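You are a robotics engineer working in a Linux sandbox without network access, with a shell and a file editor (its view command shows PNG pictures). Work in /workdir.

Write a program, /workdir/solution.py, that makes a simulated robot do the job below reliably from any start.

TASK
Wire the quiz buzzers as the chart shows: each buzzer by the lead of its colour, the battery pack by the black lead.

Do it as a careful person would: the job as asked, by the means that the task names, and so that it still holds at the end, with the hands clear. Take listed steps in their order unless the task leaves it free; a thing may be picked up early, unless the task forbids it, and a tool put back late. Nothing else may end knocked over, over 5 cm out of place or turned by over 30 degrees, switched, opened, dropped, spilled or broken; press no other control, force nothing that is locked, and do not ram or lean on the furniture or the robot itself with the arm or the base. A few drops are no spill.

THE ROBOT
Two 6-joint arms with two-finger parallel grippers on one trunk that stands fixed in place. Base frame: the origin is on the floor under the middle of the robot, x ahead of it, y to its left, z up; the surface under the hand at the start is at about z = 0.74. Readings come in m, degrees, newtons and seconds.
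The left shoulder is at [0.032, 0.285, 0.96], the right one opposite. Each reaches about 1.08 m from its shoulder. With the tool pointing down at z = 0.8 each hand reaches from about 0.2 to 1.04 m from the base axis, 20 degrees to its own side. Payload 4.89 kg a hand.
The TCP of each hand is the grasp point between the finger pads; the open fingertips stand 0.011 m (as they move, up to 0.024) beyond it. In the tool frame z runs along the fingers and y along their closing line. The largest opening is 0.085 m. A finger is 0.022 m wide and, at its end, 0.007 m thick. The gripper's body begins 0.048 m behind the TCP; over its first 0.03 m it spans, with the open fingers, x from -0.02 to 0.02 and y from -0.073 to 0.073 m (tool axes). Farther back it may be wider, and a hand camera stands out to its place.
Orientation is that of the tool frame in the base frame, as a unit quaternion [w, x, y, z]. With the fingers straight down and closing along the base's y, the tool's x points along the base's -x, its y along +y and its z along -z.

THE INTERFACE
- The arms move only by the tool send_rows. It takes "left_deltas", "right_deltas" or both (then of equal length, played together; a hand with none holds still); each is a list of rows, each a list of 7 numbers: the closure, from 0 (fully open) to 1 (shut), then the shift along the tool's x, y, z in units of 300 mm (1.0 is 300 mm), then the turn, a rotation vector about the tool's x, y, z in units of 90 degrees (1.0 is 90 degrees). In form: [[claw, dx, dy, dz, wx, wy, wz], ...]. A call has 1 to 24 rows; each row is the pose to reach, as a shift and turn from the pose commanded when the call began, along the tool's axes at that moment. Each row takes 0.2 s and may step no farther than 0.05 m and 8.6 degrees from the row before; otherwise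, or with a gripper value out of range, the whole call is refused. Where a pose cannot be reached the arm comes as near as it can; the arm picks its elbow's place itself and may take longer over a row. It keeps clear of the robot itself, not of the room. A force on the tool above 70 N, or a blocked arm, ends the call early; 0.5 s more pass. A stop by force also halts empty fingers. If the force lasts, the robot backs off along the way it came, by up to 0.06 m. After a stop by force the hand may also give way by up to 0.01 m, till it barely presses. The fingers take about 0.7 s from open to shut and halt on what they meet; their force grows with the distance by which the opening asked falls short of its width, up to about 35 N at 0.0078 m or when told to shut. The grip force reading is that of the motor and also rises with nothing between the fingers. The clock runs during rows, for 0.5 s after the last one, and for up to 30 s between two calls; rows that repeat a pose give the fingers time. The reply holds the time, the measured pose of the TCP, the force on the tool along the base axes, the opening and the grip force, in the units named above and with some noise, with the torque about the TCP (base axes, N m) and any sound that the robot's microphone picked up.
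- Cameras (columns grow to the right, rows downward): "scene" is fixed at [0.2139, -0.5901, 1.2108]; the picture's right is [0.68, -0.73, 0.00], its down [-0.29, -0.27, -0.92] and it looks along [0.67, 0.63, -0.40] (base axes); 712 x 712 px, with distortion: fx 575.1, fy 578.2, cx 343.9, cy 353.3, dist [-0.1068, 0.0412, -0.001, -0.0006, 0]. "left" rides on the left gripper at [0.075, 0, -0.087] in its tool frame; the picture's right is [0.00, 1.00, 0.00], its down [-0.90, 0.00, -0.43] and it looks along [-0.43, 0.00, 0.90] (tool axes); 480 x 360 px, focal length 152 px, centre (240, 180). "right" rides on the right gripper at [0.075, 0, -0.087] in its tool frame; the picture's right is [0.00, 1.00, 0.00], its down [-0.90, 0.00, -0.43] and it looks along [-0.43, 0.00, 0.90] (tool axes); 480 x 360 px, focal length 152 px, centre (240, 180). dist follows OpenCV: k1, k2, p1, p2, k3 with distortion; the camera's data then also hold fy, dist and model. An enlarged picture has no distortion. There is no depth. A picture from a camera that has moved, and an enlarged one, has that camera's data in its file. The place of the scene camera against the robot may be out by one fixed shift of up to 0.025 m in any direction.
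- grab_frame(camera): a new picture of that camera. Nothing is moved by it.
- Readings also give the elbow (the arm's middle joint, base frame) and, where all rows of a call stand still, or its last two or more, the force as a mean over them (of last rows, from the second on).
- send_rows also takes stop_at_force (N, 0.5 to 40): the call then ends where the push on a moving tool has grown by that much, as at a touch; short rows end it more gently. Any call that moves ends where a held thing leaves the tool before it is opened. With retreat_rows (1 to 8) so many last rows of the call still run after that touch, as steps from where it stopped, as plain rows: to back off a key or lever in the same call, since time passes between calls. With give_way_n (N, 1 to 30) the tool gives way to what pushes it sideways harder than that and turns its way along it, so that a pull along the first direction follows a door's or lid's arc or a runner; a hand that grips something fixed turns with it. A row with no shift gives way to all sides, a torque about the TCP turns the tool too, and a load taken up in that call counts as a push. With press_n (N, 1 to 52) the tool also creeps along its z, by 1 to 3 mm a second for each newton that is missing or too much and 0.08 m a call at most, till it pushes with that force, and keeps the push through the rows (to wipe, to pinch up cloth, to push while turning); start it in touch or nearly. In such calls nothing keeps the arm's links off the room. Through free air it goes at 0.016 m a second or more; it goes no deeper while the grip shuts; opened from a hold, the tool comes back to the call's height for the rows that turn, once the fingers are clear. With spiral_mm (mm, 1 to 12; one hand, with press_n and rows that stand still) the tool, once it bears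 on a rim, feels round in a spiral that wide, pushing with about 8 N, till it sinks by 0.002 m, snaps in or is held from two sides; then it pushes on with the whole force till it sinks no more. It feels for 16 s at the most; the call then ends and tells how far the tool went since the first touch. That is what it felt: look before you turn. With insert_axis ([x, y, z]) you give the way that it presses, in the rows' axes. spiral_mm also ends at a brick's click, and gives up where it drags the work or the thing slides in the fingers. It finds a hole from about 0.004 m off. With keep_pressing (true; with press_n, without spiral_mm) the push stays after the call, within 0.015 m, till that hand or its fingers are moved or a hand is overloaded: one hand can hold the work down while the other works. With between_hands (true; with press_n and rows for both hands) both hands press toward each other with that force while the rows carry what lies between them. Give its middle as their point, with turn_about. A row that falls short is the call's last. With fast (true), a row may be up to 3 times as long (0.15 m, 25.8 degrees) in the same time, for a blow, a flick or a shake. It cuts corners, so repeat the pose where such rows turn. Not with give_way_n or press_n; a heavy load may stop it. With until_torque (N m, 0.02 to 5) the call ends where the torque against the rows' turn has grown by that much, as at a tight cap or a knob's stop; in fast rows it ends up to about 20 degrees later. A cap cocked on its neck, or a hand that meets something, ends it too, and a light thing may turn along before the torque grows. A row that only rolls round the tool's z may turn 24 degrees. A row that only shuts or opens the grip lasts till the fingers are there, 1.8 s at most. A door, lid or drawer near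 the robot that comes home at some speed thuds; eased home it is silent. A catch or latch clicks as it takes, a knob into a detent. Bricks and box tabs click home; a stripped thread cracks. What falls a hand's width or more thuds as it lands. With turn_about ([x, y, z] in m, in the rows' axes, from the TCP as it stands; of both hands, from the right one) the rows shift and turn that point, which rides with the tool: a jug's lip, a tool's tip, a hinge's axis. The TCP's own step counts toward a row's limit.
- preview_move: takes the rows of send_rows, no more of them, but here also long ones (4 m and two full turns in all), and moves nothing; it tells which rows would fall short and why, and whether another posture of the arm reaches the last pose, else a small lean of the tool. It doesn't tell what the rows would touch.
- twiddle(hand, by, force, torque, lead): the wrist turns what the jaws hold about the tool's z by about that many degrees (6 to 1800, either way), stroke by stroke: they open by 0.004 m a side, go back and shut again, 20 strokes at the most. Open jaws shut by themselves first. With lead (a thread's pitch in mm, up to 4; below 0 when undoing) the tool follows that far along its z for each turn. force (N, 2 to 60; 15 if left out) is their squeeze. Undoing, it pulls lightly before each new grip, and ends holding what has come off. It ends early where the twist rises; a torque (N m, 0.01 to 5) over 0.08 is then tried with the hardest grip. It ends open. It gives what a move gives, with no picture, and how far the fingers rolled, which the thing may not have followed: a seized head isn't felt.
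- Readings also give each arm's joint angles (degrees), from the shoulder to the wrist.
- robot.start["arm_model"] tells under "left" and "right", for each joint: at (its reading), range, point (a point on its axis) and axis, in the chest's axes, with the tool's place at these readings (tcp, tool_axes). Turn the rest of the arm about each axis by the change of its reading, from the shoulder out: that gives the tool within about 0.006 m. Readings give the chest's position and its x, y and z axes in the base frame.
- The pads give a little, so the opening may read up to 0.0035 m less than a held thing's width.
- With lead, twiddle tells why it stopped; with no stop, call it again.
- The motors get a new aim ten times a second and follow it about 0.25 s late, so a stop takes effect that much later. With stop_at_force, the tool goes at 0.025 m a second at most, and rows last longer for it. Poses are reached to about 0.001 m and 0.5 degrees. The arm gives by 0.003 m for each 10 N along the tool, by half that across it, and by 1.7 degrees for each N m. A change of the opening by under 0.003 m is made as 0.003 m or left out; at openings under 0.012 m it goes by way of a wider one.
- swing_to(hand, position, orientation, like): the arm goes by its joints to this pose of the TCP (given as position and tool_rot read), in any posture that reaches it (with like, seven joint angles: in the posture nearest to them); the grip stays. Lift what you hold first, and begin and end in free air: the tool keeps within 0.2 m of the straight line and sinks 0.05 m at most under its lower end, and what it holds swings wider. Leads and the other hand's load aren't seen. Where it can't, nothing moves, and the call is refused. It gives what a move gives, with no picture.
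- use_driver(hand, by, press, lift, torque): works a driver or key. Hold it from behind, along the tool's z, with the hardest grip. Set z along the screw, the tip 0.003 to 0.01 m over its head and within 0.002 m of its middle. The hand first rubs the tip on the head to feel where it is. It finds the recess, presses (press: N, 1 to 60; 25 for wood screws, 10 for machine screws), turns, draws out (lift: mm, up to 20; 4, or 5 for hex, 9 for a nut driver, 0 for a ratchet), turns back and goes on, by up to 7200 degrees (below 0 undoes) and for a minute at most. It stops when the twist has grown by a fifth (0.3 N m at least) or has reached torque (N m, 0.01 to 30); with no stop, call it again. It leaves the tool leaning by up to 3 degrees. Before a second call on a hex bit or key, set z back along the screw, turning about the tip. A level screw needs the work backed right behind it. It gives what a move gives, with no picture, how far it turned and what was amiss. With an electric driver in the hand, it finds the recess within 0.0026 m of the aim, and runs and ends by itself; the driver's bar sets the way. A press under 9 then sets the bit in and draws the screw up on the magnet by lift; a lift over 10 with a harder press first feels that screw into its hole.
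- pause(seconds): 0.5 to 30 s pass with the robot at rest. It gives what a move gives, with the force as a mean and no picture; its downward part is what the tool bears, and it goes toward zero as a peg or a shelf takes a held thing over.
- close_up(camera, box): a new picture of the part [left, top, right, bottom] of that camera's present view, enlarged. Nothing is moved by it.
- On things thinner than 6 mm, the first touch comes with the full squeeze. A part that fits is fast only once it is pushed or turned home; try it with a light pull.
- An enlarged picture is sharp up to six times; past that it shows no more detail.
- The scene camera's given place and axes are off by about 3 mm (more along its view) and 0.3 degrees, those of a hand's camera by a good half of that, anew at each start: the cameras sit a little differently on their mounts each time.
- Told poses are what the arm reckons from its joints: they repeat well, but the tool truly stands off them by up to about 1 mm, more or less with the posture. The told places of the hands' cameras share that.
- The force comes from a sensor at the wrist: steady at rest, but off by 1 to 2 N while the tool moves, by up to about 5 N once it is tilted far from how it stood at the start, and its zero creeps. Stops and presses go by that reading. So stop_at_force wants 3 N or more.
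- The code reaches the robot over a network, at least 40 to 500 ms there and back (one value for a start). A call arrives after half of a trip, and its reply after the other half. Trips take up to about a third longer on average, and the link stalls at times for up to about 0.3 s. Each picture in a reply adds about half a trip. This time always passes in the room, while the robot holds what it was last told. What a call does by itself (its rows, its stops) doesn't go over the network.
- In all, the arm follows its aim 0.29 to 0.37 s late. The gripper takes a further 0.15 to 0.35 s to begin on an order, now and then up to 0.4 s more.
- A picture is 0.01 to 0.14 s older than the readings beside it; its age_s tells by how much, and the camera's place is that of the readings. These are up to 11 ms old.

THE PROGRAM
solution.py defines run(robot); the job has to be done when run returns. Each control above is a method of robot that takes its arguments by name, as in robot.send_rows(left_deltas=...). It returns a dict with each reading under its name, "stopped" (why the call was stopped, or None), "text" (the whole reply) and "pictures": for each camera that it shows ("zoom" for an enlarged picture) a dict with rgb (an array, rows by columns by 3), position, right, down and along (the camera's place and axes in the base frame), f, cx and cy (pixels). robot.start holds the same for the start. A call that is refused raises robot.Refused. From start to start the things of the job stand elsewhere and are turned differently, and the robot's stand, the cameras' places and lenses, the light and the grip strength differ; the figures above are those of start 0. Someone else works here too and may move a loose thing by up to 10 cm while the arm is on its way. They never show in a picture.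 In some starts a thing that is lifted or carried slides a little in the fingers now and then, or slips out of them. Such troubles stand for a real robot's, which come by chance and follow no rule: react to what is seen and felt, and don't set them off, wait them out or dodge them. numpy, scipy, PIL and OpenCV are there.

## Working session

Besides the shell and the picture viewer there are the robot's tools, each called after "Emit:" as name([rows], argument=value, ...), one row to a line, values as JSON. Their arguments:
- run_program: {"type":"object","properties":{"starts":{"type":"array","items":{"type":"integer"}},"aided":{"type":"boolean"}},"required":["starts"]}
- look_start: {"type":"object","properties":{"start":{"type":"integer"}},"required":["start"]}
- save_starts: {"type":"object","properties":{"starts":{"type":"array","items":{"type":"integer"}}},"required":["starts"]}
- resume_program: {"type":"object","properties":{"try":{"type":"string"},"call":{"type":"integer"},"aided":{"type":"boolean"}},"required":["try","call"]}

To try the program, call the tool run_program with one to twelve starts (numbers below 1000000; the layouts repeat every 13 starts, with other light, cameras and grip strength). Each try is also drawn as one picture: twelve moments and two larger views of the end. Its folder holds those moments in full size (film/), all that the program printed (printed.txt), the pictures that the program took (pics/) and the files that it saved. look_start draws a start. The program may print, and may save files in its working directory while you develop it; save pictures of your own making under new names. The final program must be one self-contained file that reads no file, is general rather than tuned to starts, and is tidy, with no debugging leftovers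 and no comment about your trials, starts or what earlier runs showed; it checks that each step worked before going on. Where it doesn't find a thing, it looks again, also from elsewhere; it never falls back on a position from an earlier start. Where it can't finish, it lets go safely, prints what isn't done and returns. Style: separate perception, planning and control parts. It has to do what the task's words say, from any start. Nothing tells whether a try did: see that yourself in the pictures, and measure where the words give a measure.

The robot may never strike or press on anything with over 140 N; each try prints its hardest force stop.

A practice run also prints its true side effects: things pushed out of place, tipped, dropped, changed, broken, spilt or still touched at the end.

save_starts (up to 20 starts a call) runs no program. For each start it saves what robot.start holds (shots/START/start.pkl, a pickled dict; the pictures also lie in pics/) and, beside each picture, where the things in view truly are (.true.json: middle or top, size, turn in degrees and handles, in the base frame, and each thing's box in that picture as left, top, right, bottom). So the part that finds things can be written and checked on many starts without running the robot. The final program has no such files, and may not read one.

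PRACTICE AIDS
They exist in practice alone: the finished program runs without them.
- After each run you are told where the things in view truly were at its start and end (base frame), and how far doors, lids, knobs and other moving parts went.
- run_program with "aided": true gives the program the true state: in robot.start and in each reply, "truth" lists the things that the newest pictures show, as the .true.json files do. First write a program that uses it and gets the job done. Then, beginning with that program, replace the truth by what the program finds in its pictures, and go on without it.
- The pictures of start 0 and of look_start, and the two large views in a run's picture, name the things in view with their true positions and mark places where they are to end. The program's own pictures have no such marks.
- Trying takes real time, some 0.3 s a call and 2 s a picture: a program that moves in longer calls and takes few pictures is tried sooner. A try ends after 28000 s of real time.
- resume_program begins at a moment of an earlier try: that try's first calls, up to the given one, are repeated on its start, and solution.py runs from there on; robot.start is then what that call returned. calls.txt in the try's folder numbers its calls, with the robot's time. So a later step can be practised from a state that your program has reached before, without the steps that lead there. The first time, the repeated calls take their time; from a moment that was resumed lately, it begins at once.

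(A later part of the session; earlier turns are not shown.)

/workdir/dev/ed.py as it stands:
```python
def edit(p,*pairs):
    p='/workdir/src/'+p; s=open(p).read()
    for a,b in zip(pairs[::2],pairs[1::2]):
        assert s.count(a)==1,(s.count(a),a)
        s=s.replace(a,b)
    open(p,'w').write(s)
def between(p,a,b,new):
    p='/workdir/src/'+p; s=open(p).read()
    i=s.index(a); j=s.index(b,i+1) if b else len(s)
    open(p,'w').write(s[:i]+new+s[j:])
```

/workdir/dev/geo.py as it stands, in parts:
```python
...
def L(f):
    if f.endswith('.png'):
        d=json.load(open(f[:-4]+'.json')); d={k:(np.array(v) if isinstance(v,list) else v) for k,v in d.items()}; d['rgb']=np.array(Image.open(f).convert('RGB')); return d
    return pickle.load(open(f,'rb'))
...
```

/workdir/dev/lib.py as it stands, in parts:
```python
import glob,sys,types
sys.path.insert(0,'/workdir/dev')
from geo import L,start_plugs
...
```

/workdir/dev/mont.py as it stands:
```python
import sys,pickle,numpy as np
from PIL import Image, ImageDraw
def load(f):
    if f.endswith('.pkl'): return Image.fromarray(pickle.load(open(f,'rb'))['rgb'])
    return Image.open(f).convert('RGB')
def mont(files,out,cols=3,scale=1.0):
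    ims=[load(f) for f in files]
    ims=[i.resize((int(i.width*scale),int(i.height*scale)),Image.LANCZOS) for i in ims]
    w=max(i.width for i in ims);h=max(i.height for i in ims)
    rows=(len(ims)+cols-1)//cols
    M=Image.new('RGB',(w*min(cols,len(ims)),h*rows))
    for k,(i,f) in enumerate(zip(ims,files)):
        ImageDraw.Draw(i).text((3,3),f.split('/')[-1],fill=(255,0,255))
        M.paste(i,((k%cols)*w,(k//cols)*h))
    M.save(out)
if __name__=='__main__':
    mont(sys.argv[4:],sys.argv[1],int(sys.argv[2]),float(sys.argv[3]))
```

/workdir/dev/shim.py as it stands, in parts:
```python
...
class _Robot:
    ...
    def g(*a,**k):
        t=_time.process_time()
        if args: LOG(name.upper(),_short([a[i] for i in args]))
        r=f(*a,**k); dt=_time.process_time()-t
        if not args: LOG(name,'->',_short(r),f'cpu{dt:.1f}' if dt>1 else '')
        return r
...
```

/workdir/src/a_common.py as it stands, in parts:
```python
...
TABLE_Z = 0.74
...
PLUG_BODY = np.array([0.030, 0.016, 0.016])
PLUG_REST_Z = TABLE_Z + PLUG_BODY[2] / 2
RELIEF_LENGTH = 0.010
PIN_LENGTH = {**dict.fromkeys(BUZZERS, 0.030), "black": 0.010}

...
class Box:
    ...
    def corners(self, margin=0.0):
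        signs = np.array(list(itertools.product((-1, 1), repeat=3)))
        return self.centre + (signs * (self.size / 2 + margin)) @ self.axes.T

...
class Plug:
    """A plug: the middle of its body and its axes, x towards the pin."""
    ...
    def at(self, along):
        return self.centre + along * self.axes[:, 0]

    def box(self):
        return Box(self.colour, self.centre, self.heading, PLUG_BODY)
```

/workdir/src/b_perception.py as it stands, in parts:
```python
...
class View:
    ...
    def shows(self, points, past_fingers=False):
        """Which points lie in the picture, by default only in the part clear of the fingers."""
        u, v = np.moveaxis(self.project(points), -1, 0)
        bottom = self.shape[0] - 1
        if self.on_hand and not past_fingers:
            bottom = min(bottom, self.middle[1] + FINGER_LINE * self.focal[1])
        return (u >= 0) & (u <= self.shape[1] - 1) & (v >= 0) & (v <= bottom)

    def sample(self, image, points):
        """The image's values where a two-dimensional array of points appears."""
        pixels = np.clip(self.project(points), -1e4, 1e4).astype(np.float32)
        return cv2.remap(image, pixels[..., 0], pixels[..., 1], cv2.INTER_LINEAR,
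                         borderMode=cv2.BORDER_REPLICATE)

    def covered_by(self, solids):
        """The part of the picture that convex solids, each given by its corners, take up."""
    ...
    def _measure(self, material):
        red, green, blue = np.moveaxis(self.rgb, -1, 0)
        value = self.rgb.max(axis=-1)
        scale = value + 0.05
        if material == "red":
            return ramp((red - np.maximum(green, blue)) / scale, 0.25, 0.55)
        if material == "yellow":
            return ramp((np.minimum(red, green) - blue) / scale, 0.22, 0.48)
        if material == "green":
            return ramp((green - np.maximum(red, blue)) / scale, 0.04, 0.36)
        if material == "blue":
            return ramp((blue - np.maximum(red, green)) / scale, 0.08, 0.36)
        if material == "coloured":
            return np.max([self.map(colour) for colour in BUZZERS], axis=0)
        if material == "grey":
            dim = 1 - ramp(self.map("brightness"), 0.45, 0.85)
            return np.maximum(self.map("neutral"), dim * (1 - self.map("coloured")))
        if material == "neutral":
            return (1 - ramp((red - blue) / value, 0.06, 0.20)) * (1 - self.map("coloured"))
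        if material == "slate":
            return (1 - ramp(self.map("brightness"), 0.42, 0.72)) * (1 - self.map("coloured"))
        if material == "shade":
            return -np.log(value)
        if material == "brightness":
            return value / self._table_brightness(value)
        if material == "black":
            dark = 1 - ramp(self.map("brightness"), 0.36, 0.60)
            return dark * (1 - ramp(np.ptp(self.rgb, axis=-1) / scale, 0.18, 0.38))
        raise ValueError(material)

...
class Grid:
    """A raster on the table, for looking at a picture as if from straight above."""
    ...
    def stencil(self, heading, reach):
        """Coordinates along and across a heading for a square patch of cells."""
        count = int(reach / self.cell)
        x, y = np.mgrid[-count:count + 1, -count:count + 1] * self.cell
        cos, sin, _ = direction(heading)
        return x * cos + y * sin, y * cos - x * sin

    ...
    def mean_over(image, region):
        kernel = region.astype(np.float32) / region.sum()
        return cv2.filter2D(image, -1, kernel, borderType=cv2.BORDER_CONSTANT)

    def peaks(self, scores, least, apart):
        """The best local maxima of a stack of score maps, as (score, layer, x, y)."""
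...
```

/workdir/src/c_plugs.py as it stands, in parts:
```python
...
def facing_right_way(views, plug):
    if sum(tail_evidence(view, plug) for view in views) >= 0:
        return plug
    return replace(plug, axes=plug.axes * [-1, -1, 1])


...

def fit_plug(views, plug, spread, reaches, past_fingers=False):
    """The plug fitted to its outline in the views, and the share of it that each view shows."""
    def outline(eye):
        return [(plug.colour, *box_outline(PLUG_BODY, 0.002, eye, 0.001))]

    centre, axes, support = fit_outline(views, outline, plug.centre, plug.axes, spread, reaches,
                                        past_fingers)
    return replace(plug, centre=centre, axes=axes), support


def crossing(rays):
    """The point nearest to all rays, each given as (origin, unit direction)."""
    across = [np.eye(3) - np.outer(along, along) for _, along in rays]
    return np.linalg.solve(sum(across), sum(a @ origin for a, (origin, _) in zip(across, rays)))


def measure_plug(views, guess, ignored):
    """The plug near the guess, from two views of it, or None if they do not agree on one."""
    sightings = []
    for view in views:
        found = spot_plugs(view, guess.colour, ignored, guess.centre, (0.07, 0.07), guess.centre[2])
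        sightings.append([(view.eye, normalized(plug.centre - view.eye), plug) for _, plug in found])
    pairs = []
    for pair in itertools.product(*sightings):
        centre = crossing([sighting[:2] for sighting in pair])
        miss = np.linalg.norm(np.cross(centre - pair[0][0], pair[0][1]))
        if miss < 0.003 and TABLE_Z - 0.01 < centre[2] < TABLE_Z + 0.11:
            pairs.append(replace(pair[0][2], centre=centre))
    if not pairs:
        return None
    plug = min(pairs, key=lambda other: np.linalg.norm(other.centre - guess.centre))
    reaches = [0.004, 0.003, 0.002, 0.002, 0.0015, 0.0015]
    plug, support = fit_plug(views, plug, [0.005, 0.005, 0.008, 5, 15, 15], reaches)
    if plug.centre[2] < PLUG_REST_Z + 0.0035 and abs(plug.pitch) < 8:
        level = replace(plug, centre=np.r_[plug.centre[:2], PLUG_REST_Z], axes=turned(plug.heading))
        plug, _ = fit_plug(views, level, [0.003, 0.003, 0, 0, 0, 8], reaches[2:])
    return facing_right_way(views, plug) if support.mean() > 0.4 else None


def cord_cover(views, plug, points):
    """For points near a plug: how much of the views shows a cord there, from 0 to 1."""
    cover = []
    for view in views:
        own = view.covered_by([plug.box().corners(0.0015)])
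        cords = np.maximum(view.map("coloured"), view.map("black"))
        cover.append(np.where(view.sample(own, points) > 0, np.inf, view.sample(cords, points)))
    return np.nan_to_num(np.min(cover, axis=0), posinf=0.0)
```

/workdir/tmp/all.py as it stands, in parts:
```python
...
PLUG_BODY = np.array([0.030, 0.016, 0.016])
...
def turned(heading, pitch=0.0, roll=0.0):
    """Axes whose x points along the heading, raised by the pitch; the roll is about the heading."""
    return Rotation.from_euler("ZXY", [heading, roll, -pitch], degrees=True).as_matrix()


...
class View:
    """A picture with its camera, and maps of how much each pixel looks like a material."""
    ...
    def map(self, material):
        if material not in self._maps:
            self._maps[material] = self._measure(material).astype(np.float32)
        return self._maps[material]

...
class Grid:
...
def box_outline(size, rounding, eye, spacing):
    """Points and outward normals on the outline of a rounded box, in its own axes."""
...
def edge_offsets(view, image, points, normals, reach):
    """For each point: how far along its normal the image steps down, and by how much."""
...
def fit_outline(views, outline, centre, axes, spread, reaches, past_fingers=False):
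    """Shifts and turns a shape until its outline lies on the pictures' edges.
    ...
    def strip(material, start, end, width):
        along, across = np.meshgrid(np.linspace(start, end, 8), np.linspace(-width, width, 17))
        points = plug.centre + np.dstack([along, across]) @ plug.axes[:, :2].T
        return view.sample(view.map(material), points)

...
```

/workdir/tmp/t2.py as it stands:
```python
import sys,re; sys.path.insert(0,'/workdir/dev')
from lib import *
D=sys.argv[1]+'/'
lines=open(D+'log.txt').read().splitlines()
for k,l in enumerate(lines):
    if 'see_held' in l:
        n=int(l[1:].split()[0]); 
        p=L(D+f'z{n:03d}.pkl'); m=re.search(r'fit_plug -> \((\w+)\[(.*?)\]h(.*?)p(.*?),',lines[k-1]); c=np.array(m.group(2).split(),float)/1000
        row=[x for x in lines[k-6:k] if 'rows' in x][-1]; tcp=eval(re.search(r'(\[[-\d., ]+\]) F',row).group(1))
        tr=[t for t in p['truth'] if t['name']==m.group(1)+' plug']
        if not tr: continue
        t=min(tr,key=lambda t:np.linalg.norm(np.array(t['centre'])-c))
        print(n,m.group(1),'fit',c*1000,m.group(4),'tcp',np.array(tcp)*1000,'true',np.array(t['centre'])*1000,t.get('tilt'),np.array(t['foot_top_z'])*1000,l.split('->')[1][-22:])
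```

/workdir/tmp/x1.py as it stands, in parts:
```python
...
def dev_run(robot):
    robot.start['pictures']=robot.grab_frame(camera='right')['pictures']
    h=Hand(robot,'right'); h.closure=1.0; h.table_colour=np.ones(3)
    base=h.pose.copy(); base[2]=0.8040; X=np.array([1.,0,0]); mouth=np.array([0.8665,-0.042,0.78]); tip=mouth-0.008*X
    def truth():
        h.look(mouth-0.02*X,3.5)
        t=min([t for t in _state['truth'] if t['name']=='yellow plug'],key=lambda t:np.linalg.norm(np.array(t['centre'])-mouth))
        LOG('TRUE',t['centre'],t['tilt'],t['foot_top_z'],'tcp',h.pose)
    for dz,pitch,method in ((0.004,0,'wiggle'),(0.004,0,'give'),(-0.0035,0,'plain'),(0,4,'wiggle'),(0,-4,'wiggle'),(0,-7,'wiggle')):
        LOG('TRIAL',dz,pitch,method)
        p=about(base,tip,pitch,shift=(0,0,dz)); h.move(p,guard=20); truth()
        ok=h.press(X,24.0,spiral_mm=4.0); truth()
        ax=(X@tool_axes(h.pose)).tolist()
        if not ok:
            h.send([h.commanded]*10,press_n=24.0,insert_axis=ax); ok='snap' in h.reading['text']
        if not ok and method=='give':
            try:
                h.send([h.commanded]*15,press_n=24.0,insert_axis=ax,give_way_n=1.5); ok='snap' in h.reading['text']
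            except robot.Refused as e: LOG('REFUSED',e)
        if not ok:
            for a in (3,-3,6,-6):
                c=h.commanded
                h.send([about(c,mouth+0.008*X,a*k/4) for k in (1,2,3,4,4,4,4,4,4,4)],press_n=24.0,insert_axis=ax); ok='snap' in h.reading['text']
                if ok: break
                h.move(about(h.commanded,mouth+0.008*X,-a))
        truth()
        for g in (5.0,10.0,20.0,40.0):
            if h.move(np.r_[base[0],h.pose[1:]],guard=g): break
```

Emit:
resume_program(try="008_start3", call=59, aided=true)

```text
start 3: the program ran to its end; ended at 312 s after 81 calls; force stops 0; side effects: quiz yellow lead a is still touched; picture: runs/009_start3/film.png
truly, at the start (base frame, m): black lead middle [0.954, 0.39, 0.743]; black plug middle [0.84, 0.493, 0.748], turned 76.0 degrees; black plug middle [0.805, 0.353, 0.748], turned 76.0 degrees; red lead middle [0.94, 0.238, 0.743]; red plug middle [0.801, 0.261, 0.748], turned 91.0 degrees; red plug middle [0.803, 0.173, 0.748], turned 91.0 degrees; yellow lead middle [1.031, -0.158, 0.743]; yellow plug middle [0.908, -0.117, 0.748], turned 78.0 degrees; yellow plug middle [0.893, -0.19, 0.748], turned 78.0 degrees; green lead middle [0.972, -0.259, 0.743]; green plug middle [0.829, -0.239, 0.748], turned 97.0 degrees; green plug middle [0.838, -0.313, 0.748], turned 97.0 degrees; blue lead middle [0.877, -0.389, 0.743]; blue plug middle [0.732, -0.381, 0.748], turned 102.0 degrees; blue plug middle [0.747, -0.454, 0.748], turned 102.0 degrees
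truly, at the end (base frame, m): black lead middle [0.954, 0.39, 0.743]; black plug middle [0.84, 0.493, 0.748], turned 76.0 degrees; black plug middle [0.805, 0.353, 0.748], turned 76.0 degrees; red lead middle [0.94, 0.238, 0.743]; red plug middle [0.801, 0.261, 0.748], turned 91.0 degrees; red plug middle [0.803, 0.173, 0.748], turned 91.0 degrees; yellow lead middle [0.882, -0.12, 0.75]; yellow plug middle [0.82, -0.042, 0.78], turned -90.0 degrees; yellow plug middle [0.818, -0.226, 0.748], turned 100.0 degrees; green lead middle [0.972, -0.26, 0.743]; green plug middle [0.829, -0.24, 0.748], turned 97.0 degrees; green plug middle [0.838, -0.313, 0.748], turned 97.0 degrees; blue lead middle [0.877, -0.389, 0.743]; blue plug middle [0.732, -0.381, 0.748], turned 102.0 degrees; blue plug middle [0.747, -0.454, 0.748], turned 102.0 degrees; wiring chart middle [1.188, -0.05, 0.873], turned -87.0 degrees
```

```bash
cd /workdir; dev/lg 009_start3 0 200 200 | grep -v "pic z" | grep -v " g20 " | sed 's/(right hand)//; s/ w 0.016//; s/press_n: //; s/spiral_mm/sp/'
```

```text
[1 t0] TRIAL 0.004 0 wiggle
[2 t115]  r 3 g [0.8093, -0.0423, 0.8073] F [0.6, -0.1, -1.0]8 
[3 t116]  r 2 g [0.8095, -0.0424, 0.8084] F [0.6, -0.8, -1.0]8 
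[4 t116] TRUE [0.824, -0.042, 0.785] 96 [0.773, 0.798] tcp [ 0.8095 -0.0424  0.8084 -0.      8.1467  0.    ]
[5 t135]  r 6 {24.0, sp: 4.0} [0.816, -0.0423, 0.8084] F [-10.6, -0.4, -0.8]5 went: [0.0004, 0.0, 0.0002]
[6 t135] TRUE [0.831, -0.042, 0.786] 97 [0.773, 0.799] tcp [ 0.816  -0.0423  0.8084 -0.2909  7.4508  0.8227]
[7 t138]  r 10 {24.0} [0.8164, -0.042, 0.8086] F [-23.4, -1.1, 1.8]5 
[8 t141]  r 10 {24.0} [0.8158, -0.0419, 0.8053] F [-23.9, -1.9, 0.5]5 
[9 t142]  r 3  [0.8165, -0.0417, 0.808] F [-25.4, -2.6, 1.2] 
[10 t145]  r 10 {24.0} [0.8178, -0.0418, 0.8103] F [-23.6, 0.0, -0.1] 
[11 t146]  r 3  [0.8166, -0.0417, 0.8079] F [-21.6, -2.0, 1.0] 
[12 t149]  r 10 {24.0} [0.8151, -0.042, 0.8022] F [-24.4, -0.1, 0.9] 
[13 t150]  r 3  [0.8168, -0.0417, 0.8071] F [-23.6, -1.9, -0.4] 
[14 t153]  r 10 {24.0} [0.8192, -0.0418, 0.8124] F [-24.6, -1.8, -0.5] 
[15 t155]  r 3  [0.8168, -0.0418, 0.8071] F [-22.5, -0.4, 0.3] 
[16 t155] TRUE [0.831, -0.041, 0.785] 98 [0.772, 0.798] tcp [ 0.8168 -0.0418  0.8071  0.1144  6.6521 -0.0067]
[17 t156]  r 3 g5 [0.816, -0.0426, 0.8087] F [-2.0, 0.2, -1.3] 
[18 t158]  r 2 g5 [0.8103, -0.0421, 0.8081] F [0.3, 0.1, -1.4] 
[18 t158] TRIAL 0.004 0 give
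[19 t159]  r 3 g [0.8101, -0.0421, 0.8087] F [0.5, -0.5, -0.8] 
[20 t160]  r 2 g [0.8096, -0.0431, 0.8079] F [0.9, -0.4, -0.3] 
[21 t160] TRUE [0.824, -0.043, 0.786] 99 [0.772, 0.799] tcp [ 0.8096 -0.0431  0.8079  0.0079  7.9101  0.1143]
[22 t178]  r 6 {24.0, sp: 4.0} [0.8164, -0.0433, 0.8075] F [-10.8, -0.9, 0.0] went: [0.0001, -0.0003, 0.0]
[23 t178] TRUE [0.831, -0.043, 0.785] 99 [0.772, 0.799] tcp [ 0.8164 -0.0433  0.8075 -0.276   7.4503  1.0513]
[24 t182]  r 10 {24.0} [0.817, -0.0426, 0.8079] F [-24.4, -2.9, 1.6] 
[25 t185]  r 15 {24.0, give_way_n: 1.5} [0.8169, -0.0435, 0.8079] F [-23.5, -0.7, 0.0] 
[26 t188]  r 10 {24.0} [0.816, -0.0434, 0.8054] F [-23.4, -0.7, -0.8] 
[27 t190]  r 3  [0.817, -0.0436, 0.8081] F [-25.7, -2.2, 1.0] 
[28 t192]  r 10 {24.0} [0.8179, -0.0435, 0.8106] F [-25.1, -1.2, -1.1] 
[29 t194]  r 3  [0.8168, -0.0441, 0.8079] F [-21.6, -1.2, 0.7] 
[30 t197]  r 10 {24.0} [0.8154, -0.0437, 0.8025] F [-24.3, -1.4, 0.9] 
[31 t198]  r 3  [0.817, -0.0434, 0.8077] F [-26.2, -0.9, -1.1] 
[32 t201]  r 10 {24.0} [0.8192, -0.0433, 0.8128] F [-23.9, -1.2, -1.1] 
[33 t202]  r 3  [0.817, -0.0436, 0.8076] F [-24.5, -0.1, 1.1] 
[34 t202] TRUE [0.831, -0.043, 0.785] 98 [0.772, 0.798] tcp [ 0.817  -0.0436  0.8076  0.96    6.3151  0.7508]
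[35 t204]  r 3 g5 [0.8162, -0.0446, 0.8089] F [-4.8, 0.4, -1.7] 
[36 t205]  r 2 g5 [0.8111, -0.0441, 0.809] F [0.4, -0.3, -0.6] 
[36 t205] TRIAL -0.0035 0 plain
[37 t207]  r 3 g [0.8111, -0.0428, 0.802] F [-0.2, -0.5, -0.4] 
[38 t208]  r 2 g [0.8088, -0.042, 0.7999] F [0.4, 0.6, -0.7] 
[39 t208] TRUE [0.823, -0.042, 0.778] 100 [0.764, 0.792] tcp [ 0.8088 -0.042   0.7999  0.2119  8.375  -0.2454]
[40 t216]  r 6 {24.0, sp: 4.0} [0.8493, -0.0422, 0.804] F [-2.5, -0.1, 1.5] went: [0.0332, 0.0, 0.0039] | heard: snap | stop 6 : sank
[41 t216] TRUE [0.86, -0.042, 0.78] 90 [0.772, 0.788] tcp [ 0.8493 -0.0422  0.804   0.0096 -1.3751 -0.802 ]
[42 t216] TRUE [0.86, -0.042, 0.78] 90 [0.772, 0.788] tcp [ 0.8493 -0.0422  0.804   0.0096 -1.3751 -0.802 ]
[43 t218]  r 4 g5 [0.8481, -0.0419, 0.8038] F [-3.6, -1.4, 1.3] stop 1 : FORCE
[44 t219]  r 4 g10 [0.8451, -0.042, 0.804] F [-7.5, -1.4, 2.8] stop 1 : FORCE
[46 t223] TRIAL 0 4 wiggle
[47 t225]  r 5 g [0.8077, -0.0424, 0.8003] F [0.2, -0.5, -1.2] 
[48 t225] TRUE [0.824, -0.042, 0.78] 104 [0.763, 0.796] tcp [ 0.8077 -0.0424  0.8003 -0.     12.06    0.    ]
[49 t239]  r 6 {24.0, sp: 4.0} [0.8272, -0.0426, 0.8009] F [-2.0, 1.0, -1.5] went: [0.0118, -0.0005, 0.0] | stop 6 : sank
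[50 t239] TRUE [0.84, -0.042, 0.778] 95 [0.767, 0.789] tcp [ 0.8272 -0.0426  0.8009  0.4524  2.8632 -0.2405]
[51 t242]  r 10 {24.0} [0.8295, -0.0424, 0.8016] F [-25.3, -3.7, 5.3] 
[52 t245]  r 10 {24.0} [0.8287, -0.0421, 0.8004] F [-26.2, -2.5, 9.6] 
[53 t247]  r 3  [0.8322, -0.0422, 0.8024] F [-19.3, -1.4, 5.8] 
[54 t250]  r 10 {24.0} [0.8478, -0.0423, 0.8037] F [-9.3, -0.8, 2.9] heard: snap
[55 t250] TRUE [0.858, -0.042, 0.78] 90 [0.772, 0.788] tcp [ 0.8478 -0.0423  0.8037  0.4584 -0.0018 -0.4584]
[56 t251]  r 4 g5 [0.8469, -0.0426, 0.8034] F [-2.0, -0.2, 0.2] stop 1 : FORCE
[57 t252]  r 4 g10 [0.8452, -0.0424, 0.8035] F [-4.7, -0.8, 0.4] stop 1 : FORCE
[59 t256] TRIAL 0 -4 wiggle
[60 t257]  r 3 g [0.8112, -0.0422, 0.8074] F [-0.3, 0.4, -1.0] 
[61 t257] TRUE [0.824, -0.042, 0.784] 95 [0.774, 0.795] tcp [ 0.8112 -0.0422  0.8074 -0.1104  4.1275  0.1187]
[62 t268]  r 6 {24.0, sp: 4.0} [0.849, -0.0418, 0.8043] F [-2.3, 0.3, -1.0] went: [0.0308, 0.0003, -0.0031] | stop 6 : sank
[63 t268] TRUE [0.858, -0.042, 0.78] 89 [0.772, 0.789] tcp [ 0.849  -0.0418  0.8043 -0.078  -3.3214 -1.2627]
[64 t272]  r 10 {24.0} [0.8508, -0.0416, 0.8044] F [-24.4, -4.5, 5.7] heard: snap
[65 t272] TRUE [0.86, -0.042, 0.78] 89 [0.772, 0.789] tcp [ 0.8508 -0.0416  0.8044  0.0562 -4.0139 -1.6038]
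[66 t273]  r 4 g5 [0.8493, -0.0418, 0.8042] F [-5.6, -0.3, 0.7] stop 1 : FORCE
[67 t274]  r 4 g10 [0.846, -0.0416, 0.8041] F [-8.9, -2.3, 0.7] stop 1 : FORCE
[69 t278] TRIAL 0 -7 wiggle
[70 t280]  r 3 g [0.8126, -0.0423, 0.8103] F [-0.1, 0.0, -0.4] 
[71 t280] TRUE [0.824, -0.042, 0.787] 94 [0.777, 0.797] tcp [ 0.8126 -0.0423  0.8103  0.0009  0.9167  0.1146]
[72 t298]  r 6 {24.0, sp: 4.0} [0.8376, -0.0405, 0.8051] F [-3.7, -0.7, 0.8] went: [0.0182, 0.0017, -0.0049] | stop 6 : sank
[73 t298] TRUE [0.847, -0.042, 0.781] 88 [0.771, 0.79] tcp [ 0.8376 -0.0405  0.8051 -0.4061 -1.5923 -3.7896]
[74 t301]  r 10 {24.0} [0.8379, -0.0404, 0.8052] F [-23.1, -4.2, 2.4] 
[75 t304]  r 10 {24.0} [0.8496, -0.0404, 0.8036] F [-16.8, -2.0, 1.8] heard: snap
[76 t304] TRUE [0.86, -0.042, 0.78] 91 [0.771, 0.789] tcp [ 0.8496 -0.0404  0.8036 -0.4669  0.2448 -3.7829]
[77 t306]  r 4 g5 [0.8488, -0.0406, 0.8033] F [-0.6, 0.5, -0.3] stop 1 : FORCE
[78 t307]  r 4 g10 [0.8487, -0.0406, 0.8032] F [1.0, 0.5, -0.1] stop 1 : FORCE
[80 t311]  r 4 g40 [0.8135, -0.0406, 0.8026] F [-0.3, -0.4, -1.4] heard: pop
[81 t312]  r 2 g40 [0.8091, -0.0409, 0.8037] F [0.3, -0.5, -0.8] 
[81 t312] END
```

```bash
cd /workdir && python3 dev/mont.py tmp/a.png 4 0.75 runs/008_start3/z051.pkl runs/008_start3/z058.pkl runs/008_start3/z238.pkl runs/008_start3/z244.pkl $(grep -B1 see_held runs/008_start3/log.txt | grep "fit_plug -> (black" | awk '{printf "runs/008_start3/z%03d.pkl\n", substr($1,2)}' | head -8); python3 tmp/t2.py runs/008_start3 | grep black | cut -c1-200
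```

```text
918 black fit [804.5 350.3 749. ] -0.1 tcp [811.4 349.1 769. ] true [805. 351. 748.] 90 [740. 756.] 0.7 20.9]h-180.0p10.1 
923 black fit [823.9 144.1 785.4] -2.4 tcp [823.4 143.2 799.6] true [831. 143. 779.] 90 [771. 787.] 0.8 14.1]h-180.0p12.7 
942 black fit [747.5 128.1 748.1] 0.3 tcp [738.3 126.1 771.7] true [743. 127. 751.] 101 [738. 764.] -0.3 24.9]h-180.0p9.8 
946 black fit [827.7 144.3 781.3] 0.4 tcp [820.6 144.3 803.5] true [825. 144. 782.] 101 [770. 795.]  0.1 23.1]h-180.0p9.5 
965 black fit [815.3 382.7 747.6] 0.3 tcp [816.3 375.2 767.1] true [816. 382. 748.] 90 [740. 756.]   0.7 20.6]h180.0p9.9 
973 black fit [648.9 436.3 787.7] -15.3 tcp [647.9 435.6 799.4] true [655. 435. 781.] 90 [773. 789.]  0.8 11.7]h180.0p25.3 
1058 black fit [598.  418.2 747.6] -0.4 tcp [593.4 414.4 767.6] true [598. 417. 749.] 92 [740. 758.] 0.1 20.7]h-180.0p10.1 
1064 black fit [650.8 437.6 785.2] -12.0 tcp [649.3 436.9 799.9] true [655. 437. 780.] 93 [771. 789.] 0.7 14.8]h-180.0p22.2 
```

View /workdir/tmp/a.png

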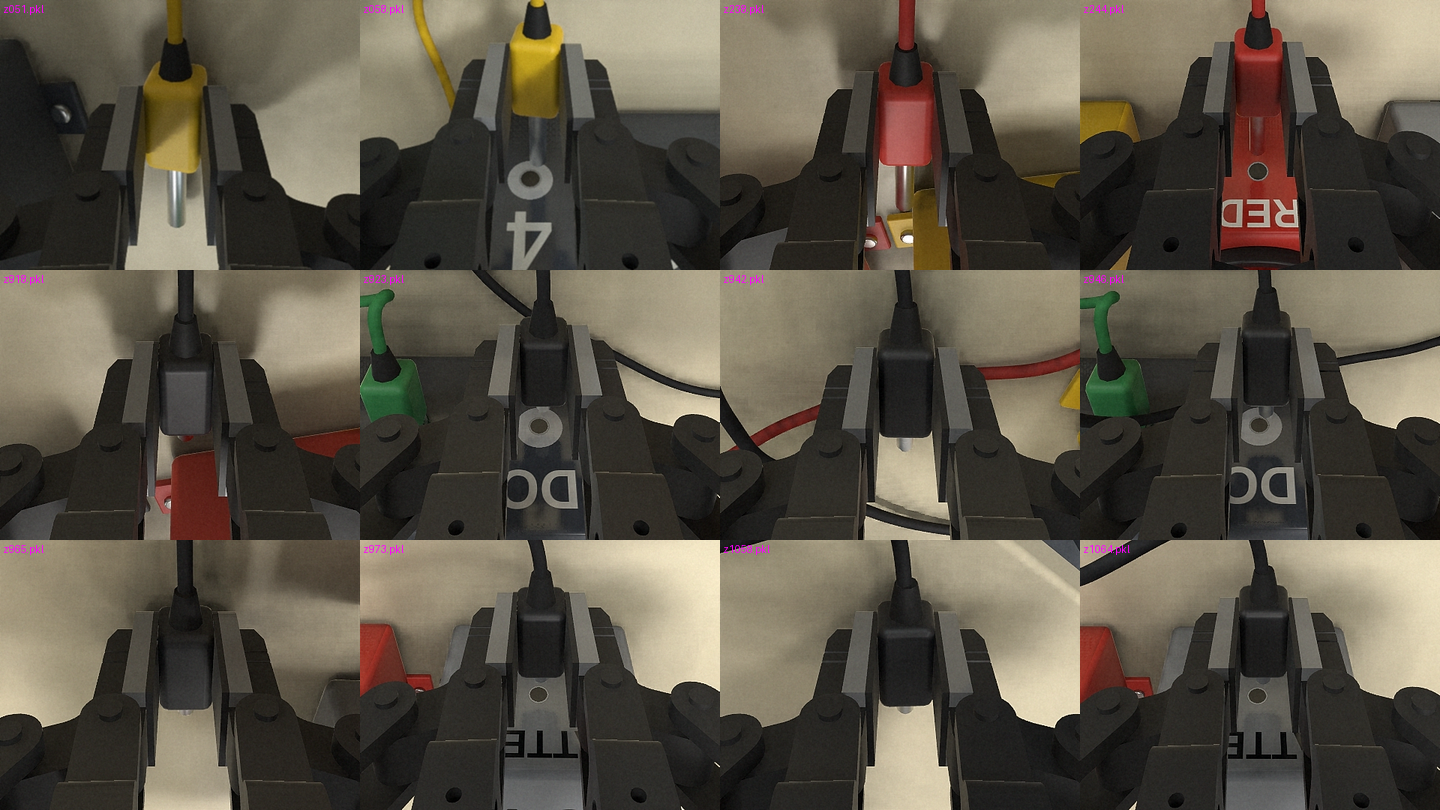

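```bash
cd /workdir && cat > tmp/t2.py <<'E'
import sys,re; sys.path.insert(0,'/workdir/dev')
from lib import *
from scipy.optimize import least_squares
D='runs/008_start3/'
import glob
tcs={f[-8:-4].strip('_'):View(L(f)).table_colour for f in glob.glob(D+'g*.pkl')}
lines=open(D+'log.txt').read().splitlines()
def tp(p,col,near):
    t=min([t for t in p['truth'] if t['name']==col+' plug'],key=lambda t:np.linalg.norm(np.array(t['centre'])-near))
    return t
res=[]
for k,l in enumerate(lines):
    if 'measure_plug -> ' in l and 'None' not in l:
        n=int(l[1:].split()[0]); m=re.search(r'-> (\w+)\[(.*?)\]h(.*?)p(\S*)',l); c=np.array(m.group(2).split(),float)/1000
        pics=[int(x[1:].split()[0]) for x in lines[k-14:k] if 'pic z' in x][-2:]
        side='left' if ' rows l' in [x for x in lines[k-14:k] if ' rows ' in x][-1] else 'ight'
        vs=[View(L(D+f'z{q:03d}.pkl'),tcs[side]) for q in pics]
        res.append((m.group(1),c,float(m.group(3)),float(m.group(4)),vs,side,n))
seen=[]
for col,c,h,p,vs,side,n in res:
    if any(np.linalg.norm(c-s)<0.003 for s in seen): continue
    seen.append(c)
    if len(seen)>14: break
    out=f'{n} {col} {side} p{p}'
    for r in (0.002,0.003,0.004):
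        def outline(eye): return [(col,*box_outline(PLUG_BODY,r,eye,0.001))]
        cc,ax,sup=fit_outline(vs,outline,c,turned(h),[.005,.005,.008,5,15,15],[.003,.002,.002,.0015,.0015])
        offs=[]
        for v in vs:
            P,N=box_outline(PLUG_BODY,r,(v.eye-cc)@ax,0.001); o,con,_=edge_offsets(v,v.map(col),cc+P@ax.T,N@ax.T,0.0015); offs.append(np.c_[o,con,np.abs(N[:,0])>0.7])
        o=np.vstack(offs); o=o[o[:,1]>.25]
        out+=f' | z{cc[2]*1000:.1f} p{np.degrees(np.arcsin(ax[2,0])):.1f} end{np.median(o[o[:,2]==1,0])*1000:.2f} side{np.median(o[o[:,2]==0,0])*1000:.2f}'
    print(out)
E
python3 tmp/t2.py
```

```text
43 yellow ight p-0.0 | z747.3 p-0.2 end0.05 side0.03 | z748.2 p0.4 end0.23 side0.07 | z748.9 p0.7 end0.11 side0.14
68 yellow ight p-0.0 | z748.5 p-0.4 end-0.10 side-0.10 | z749.3 p0.2 end0.05 side-0.02 | z749.7 p1.1 end0.16 side0.12
116 green ight p-0.0 | z747.3 p-1.5 end-0.17 side-0.14 | z748.5 p-1.0 end-0.02 side-0.25 | z749.6 p-1.9 end0.21 side-0.30
120 green ight p-0.0 | z745.2 p0.1 end-0.04 side-0.10 | z746.4 p-0.0 end0.07 side-0.16 | z747.8 p1.1 end0.15 side-0.27
144 green ight p-0.0 | z748.1 p-1.3 end-0.29 side-0.05 | z749.4 p-2.7 end-0.27 side-0.08 | z750.3 p-3.8 end-0.03 side-0.01
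177 green ight p0.0 | z746.6 p4.8 end-0.24 side-0.17 | z747.6 p4.7 end-0.11 side-0.21 | z748.8 p5.3 end-0.01 side-0.17
202 red left p-0.0 | z745.5 p-3.1 end-0.16 side-0.11 | z746.6 p-2.6 end-0.06 side-0.16 | z747.6 p-2.5 end0.04 side-0.21
230 red left p-0.0 | z745.4 p-2.3 end-0.05 side-0.08 | z746.4 p-1.9 end-0.07 side-0.11 | z747.3 p-0.8 end0.06 side-0.10
263 red left p0.0 | z747.0 p5.4 end-0.15 side-0.31 | z747.6 p1.6 end-0.13 side-0.21 | z748.2 p0.5 end0.03 side-0.07
294 red left p0.0 | z746.6 p5.3 end-0.20 side-0.26 | z747.2 p-1.2 end-0.12 side-0.22 | z747.7 p-1.0 end0.10 side-0.10
326 red left p0.0 | z746.6 p2.7 end-0.18 side-0.17 | z747.1 p1.2 end-0.15 side-0.03 | z747.7 p0.3 end0.02 side0.06
356 red left p0.0 | z746.5 p5.2 end-0.15 side-0.12 | z747.1 p2.0 end-0.16 side-0.03 | z748.2 p4.7 end0.01 side-0.03
391 red left p0.0 | z746.9 p4.7 end-0.14 side-0.08 | z747.8 p2.9 end-0.10 side-0.07 | z748.4 p3.8 end0.05 side0.04
422 red left p0.0 | z747.3 p3.2 end-0.19 side-0.29 | z748.0 p1.8 end-0.06 side-0.18 | z748.4 p0.7 end0.02 side-0.02
```

```bash
cd /workdir && dev/lg 008_start3 63 68 150 | grep -v " [lr] [0-9]"; dev/lg 008_start3 668 690 150 | grep -v " [lr] [0-9]" | head -12;  dev/lg 008_start3 617 618 150;  dev/lg 008_start3 993 994 150; python3 dev/mont.py tmp/a.png 3 0.9 runs/008_start3/z068.pkl $(dev/lg 008_start3 668 690 | grep "pic z" | head -3 | awk '{print "runs/008_start3/"$4".pkl"}') runs/008_start3/z618.pkl runs/008_start3/z994.pkl
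```

```text
[64 t130]   pic z064
[64 t130] loose_plugs -> (yellow[ 831.  -225.5  748. ]h-165.0p-0.0) 
[66 t133]   pic z066
[68 t135]   pic z068
[68 t135] fit_plug -> (yellow[ 830.8 -225.9  748.6]h-168.6p-0.4, [0.92 0.97]) 
[68 t135] fit_plug -> (yellow[ 830.9 -226.   748. ]h-168.4p-0.0, [0.77 0.98]) 
[68 t135] measure_plug -> yellow[ 830.9 -226.   748. ]h-168.4p-0.0 
[68 t135] choose_grasp -> None cpu2.8
[68 t135] choose_grasp -> None cpu3.2
[68 t135] choose_grasp -> None cpu3.2
[68 t135] choose_grasp -> None cpu2.9
[68 t135] SETBACK its plug cannot be grasped
[669 t2105]   pic z669
[669 t2105] loose_plugs -> (blue[ 774.5 -244.   748. ]h-90.0p-0.0) 
[672 t2114]   pic z672
[674 t2116]   pic z674
[674 t2116] measure_plug -> None 
[677 t2124]   pic z677
[677 t2124] loose_plugs -> () 
[679 t2127]   pic z679
[679 t2127] loose_plugs -> () 
[681 t2130]   pic z681
[681 t2130] loose_plugs -> () 
[684 t2138]   pic z684
[617 t2000]  l 2 g6 [0.7253, 0.0822, 0.8064] F [-1.1, 1.6, 0.4] w 0.0345 
[618 t2000]   pic z618
[618 t2000] fit_plug -> (blue[746.1  82.9 748. ]h1.9p0.0, [0.23]) 
[618 t2000] SETBACK the plug has been moved
[993 t2839]  l 5 g6 [0.5884, 0.4104, 0.8025] F [-1.4, 1.4, -0.1] w 0.034 
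[994 t2839]   pic z994
[994 t2839] fit_plug -> (black[598.9 419.5 748. ]h36.8p0.0, [0.3]) 
[994 t2839] SETBACK the plug has been moved
```

View /workdir/tmp/a.png

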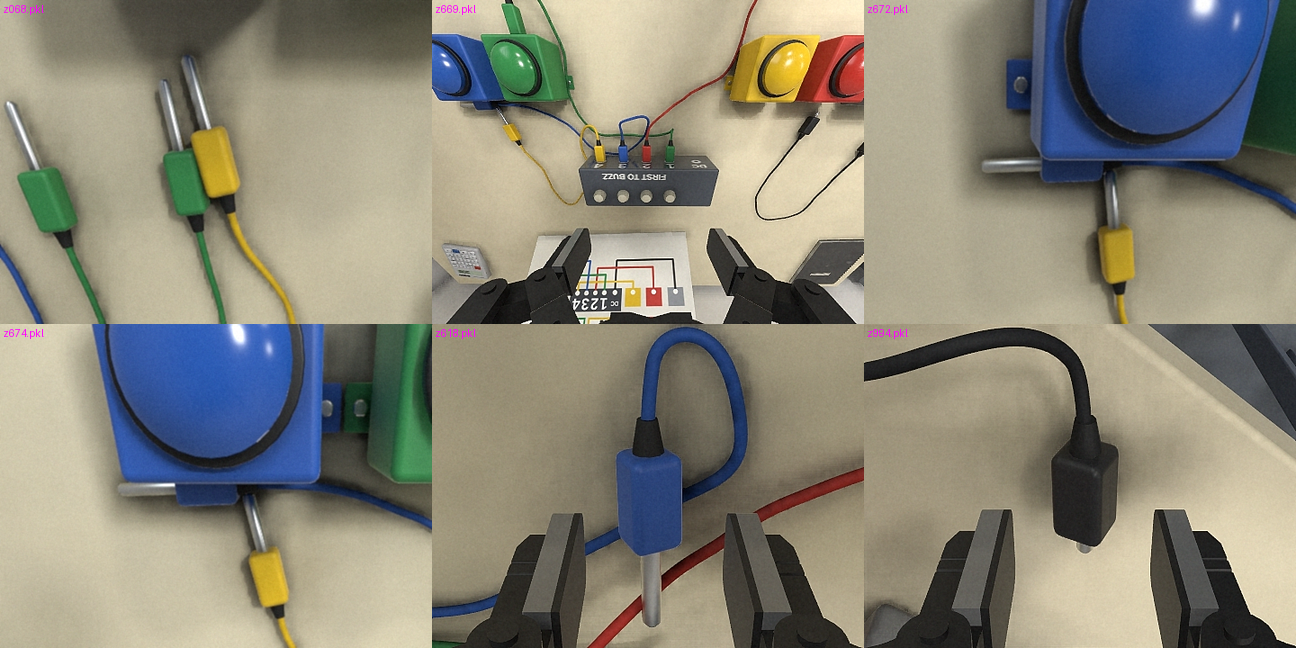

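```bash
cd /workdir && python3 - <<'E'
import sys; sys.path.insert(0,'/workdir/dev')
from ed import *
between('c_plugs.py','def fit_plug(','def crossing(','''def fit_plug(views, plug, spread, reaches, past_fingers=False, ends_only=False):
    """The plug fitted to its outline in the views, and the share of it that the views show."""
    def outline(eye):
        points, normals = box_outline(PLUG_BODY, PLUG_ROUNDING, eye, 0.001)
        wanted = (np.abs(normals[:, 1]) < 0.1) | (not ends_only)
        return [(plug.colour, points[wanted], normals[wanted])]

    centre, axes, support = fit_outline(views, outline, plug.centre, plug.axes, spread, reaches,
                                        past_fingers)
    return replace(plug, centre=centre, axes=axes), support.mean()


def colour_share(view, plug):
    """How much of the place where the plug should appear has its colour."""
    inside = view.covered_by([plug.box().corners(-0.002)])
    return (view.map(plug.colour) * inside).sum() / max(inside.sum(), 1.0)


''')
between('c_plugs.py','    reaches = [0.004, 0.003, 0.002, 0.002','def cord_cover(','''    reaches = [0.004, 0.003, 0.002, 0.002, 0.0015, 0.0015]
    plug, support = max((fit_plug(views, replace(plug, axes=plug.axes @ turned(0, roll=roll)),
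                                  [0.005, 0.005, 0.008, 10, 15, 15], reaches)
                         for roll in (0, 30, -30)), key=lambda fit: fit[1])
    if support < 0.35:
        return None
    if plug.centre[2] < PLUG_REST_Z + 0.003 and abs(plug.pitch) < 7:
        ray = plug.centre - np.mean([view.eye for view in views], axis=0)
        centre = plug.centre + ray * (PLUG_REST_Z - plug.centre[2]) / ray[2]
        return facing_right_way(views, Plug(plug.colour, centre, turned(plug.heading)))
    return facing_right_way(views, replace(plug, axes=turned(plug.heading, plug.pitch)))


def pin_end(view, plug):
    """How far along the plug's axis its pin stops standing out from the background, or None."""
    length = PLUG_BODY[0] / 2 + PIN_LENGTH[plug.colour]
    along, across = np.meshgrid(np.arange(length - 0.018, length + 0.022, 0.00025),
                                np.linspace(-0.006, 0.006, 25), indexing="ij")
    strip = np.log(view.sample(view.rgb, plug.centre + np.dstack([along, across]) @ plug.axes[:, :2].T))
    left, right = strip[:, :3].mean(axis=1)[:, None], strip[:, -3:].mean(axis=1)[:, None]
    odd = np.minimum(*(np.abs(strip[:, 7:18] - side).max(axis=-1) for side in (left, right)))
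    total, span = np.r_[0, np.cumsum(np.minimum(odd, 0.3).mean(axis=1))], 16
    before, after = (total[span:-span] - total[:-2 * span]), (total[2 * span:] - total[span:-span])
    step = (before - 2 * after) / span
    return along[span + step.argmax(), 0] if step.max() > 0.08 else None


def measure_held(view, plug):
    """The plug between the fingers, or None. Its pitch is taken from where the pin ends."""
    plug, _ = fit_plug([view], plug, [0.008, 0, 0.001, 0, 0, 0], [0.009, 0.005], True, ends_only=True)
    for _ in range(3):
        plug, support = fit_plug([view], plug, [0.003, 0.002, 0.004, 0, 0, 0],
                                 [0.003, 0.0015, 0.001], past_fingers=True)
        end = pin_end(view, plug) if plug.colour != "black" else None
        if end is not None:
            ray = (plug.at(end) - view.eye) @ plug.axes
            slope = -ray[0] / ray[2]
            beyond = end - (PLUG_BODY[0] / 2 + PIN_LENGTH[plug.colour] + PIN_END_BULGE * slope)
            plug = replace(plug, axes=plug.axes @ turned(0, np.degrees(beyond / slope / end)))
    return plug if support > 0.25 and colour_share(view, plug) > 0.6 else None


def spot_cord(views, colour, ignored, around):
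    """Straight stretches of a cord that lie free on the table, as (place, heading)."""
    grid = Grid(around, (0.17, 0.22), 0.0015)
    points = grid.points(TABLE_Z + 0.0025)
    own = np.min([view.sample(view.map(colour) * (1 - view.covered_by(ignored)), points)
                  * view.shows(points) for view in views], axis=0)
    others = np.max([view.sample(view.map("cords"), points) for view in views], axis=0)
    headings, scores = np.arange(-90.0, 90.0, 15.0), []
    for heading in headings:
        along, across = np.abs(grid.stencil(heading, 0.024))
        flanks = (along < 0.014) & (across > 0.0055) & (across < 0.016)
        scores.append(grid.mean_over(own, (along < 0.013) & (across < 0.0016))
                      - 4 * grid.mean_over(others, flanks))
    return [(np.array([x, y, TABLE_Z]), headings[layer])
            for _, layer, x, y in grid.peaks(np.array(scores), 0.35, 0.008)]


''')
edit('c_plugs.py','''        cords = np.maximum(view.map("coloured"), view.map("black"))
        cover.append(np.where(view.sample(own, points) > 0, np.inf, view.sample(cords, points)))
''','''        cords = view.sample(view.map("cords"), points)
        cover.append(np.where(view.sample(own, points) > 0, np.inf, cords))
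''')
edit('b_perception.py','''        if material == "grey":
''','''        if material == "cords":
            return np.maximum(self.map("coloured"), self.map("black"))
        if material == "grey":
''')
edit('a_common.py','PLUG_REST_Z =','PLUG_ROUNDING = 0.003\nPLUG_REST_Z =','PIN_LENGTH =','PIN_END_BULGE = 0.002   # how far off its axis the rounded end of a pin shows its outline\nPIN_LENGTH =')
E
cat > tmp/t3.py <<'E'
import sys,re,glob; sys.path.insert(0,'/workdir/dev')
from lib import *
D='runs/008_start3/'
tcs={f[-8:-4].strip('_'):View(L(f)).table_colour for f in glob.glob(D+'g*.pkl')}
lines=open(D+'log.txt').read().splitlines(); c=0
for k,l in enumerate(lines):
    if 'see_held' in l:
        c+=1
        n=int(l[1:].split()[0]); 
        p=L(D+f'z{n:03d}.pkl'); m=re.search(r'fit_plug -> \((\w+)\[(.*?)\]h(.*?)p(.*?),',lines[k-1]); cc=np.array(m.group(2).split(),float)/1000
        if cc[2]>0.76: continue
        side='left' if ' rows l' in [x for x in lines[k-14:k] if ' rows ' in x][-1] else 'ight'
        t=min([t for t in p['truth'] if t['name']==m.group(1)+' plug'],key=lambda t:np.linalg.norm(np.array(t['centre'])-cc))
        v=View(p,tcs[side]); g=Plug(m.group(1),np.r_[cc[:2],0.748],turned(float(m.group(3))))
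        r=measure_held(v,g)
        tc=np.array(t['centre'])-(0.01 if g.colour!='black' else 0)*g.axes[:,0]
        print(n,g.colour,side,t['tilt'],None if r is None else (np.round((r.centre-tc)@g.axes*1000,1).tolist(),round(float(r.pitch),1),pin_end(v,r) is not None))
E
python3 tmp/t3.py
```

```text
51 yellow ight 90 ([4.4, -2.1, -5.0], 1.3, True)
128 green ight 90 ([3.8, 0.4, -3.9], 1.2, True)
151 green ight 90 ([5.9, 0.5, -4.5], 0.9, True)
183 green ight 90 ([3.8, -1.5, -1.3], 0.2, True)
210 red left 90 None
238 red left 90 ([3.9, 1.9, -1.4], -0.0, False)
270 red left 89 ([5.4, 1.6, -4.4], 0.0, True)
302 red left 90 ([4.8, 1.3, -4.4], 0.7, True)
334 red left 89 ([4.1, 1.1, -3.1], -0.2, True)
363 red left 90 ([4.8, 0.4, -3.8], -0.0, False)
397 red left 90 ([5.9, 1.1, -4.3], 1.1, True)
430 red left 90 ([3.6, 1.1, -2.8], 0.5, True)
462 red left 90 ([4.2, 1.4, -3.9], 0.5, True)
504 blue ight 90 ([4.9, 0.6, -4.3], 1.1, True)
535 blue ight 90 ([6.0, -0.7, -3.4], -0.0, False)
566 blue left 90 ([5.7, 1.4, -4.2], -0.0, False)
592 blue left 92 ([5.7, 1.7, -4.3], 2.9, True)
657 blue left 104 ([11.8, 1.9, -6.4], -0.0, False)
918 black left 90 None
942 black left 101 ([-1.2, 0.1, 2.3], 0.0, True)
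965 black left 90 ([-5.9, 0.7, 5.2], 0.0, False)
1058 black left 92 ([-2.6, 0.9, 1.7], 0.0, False)
```

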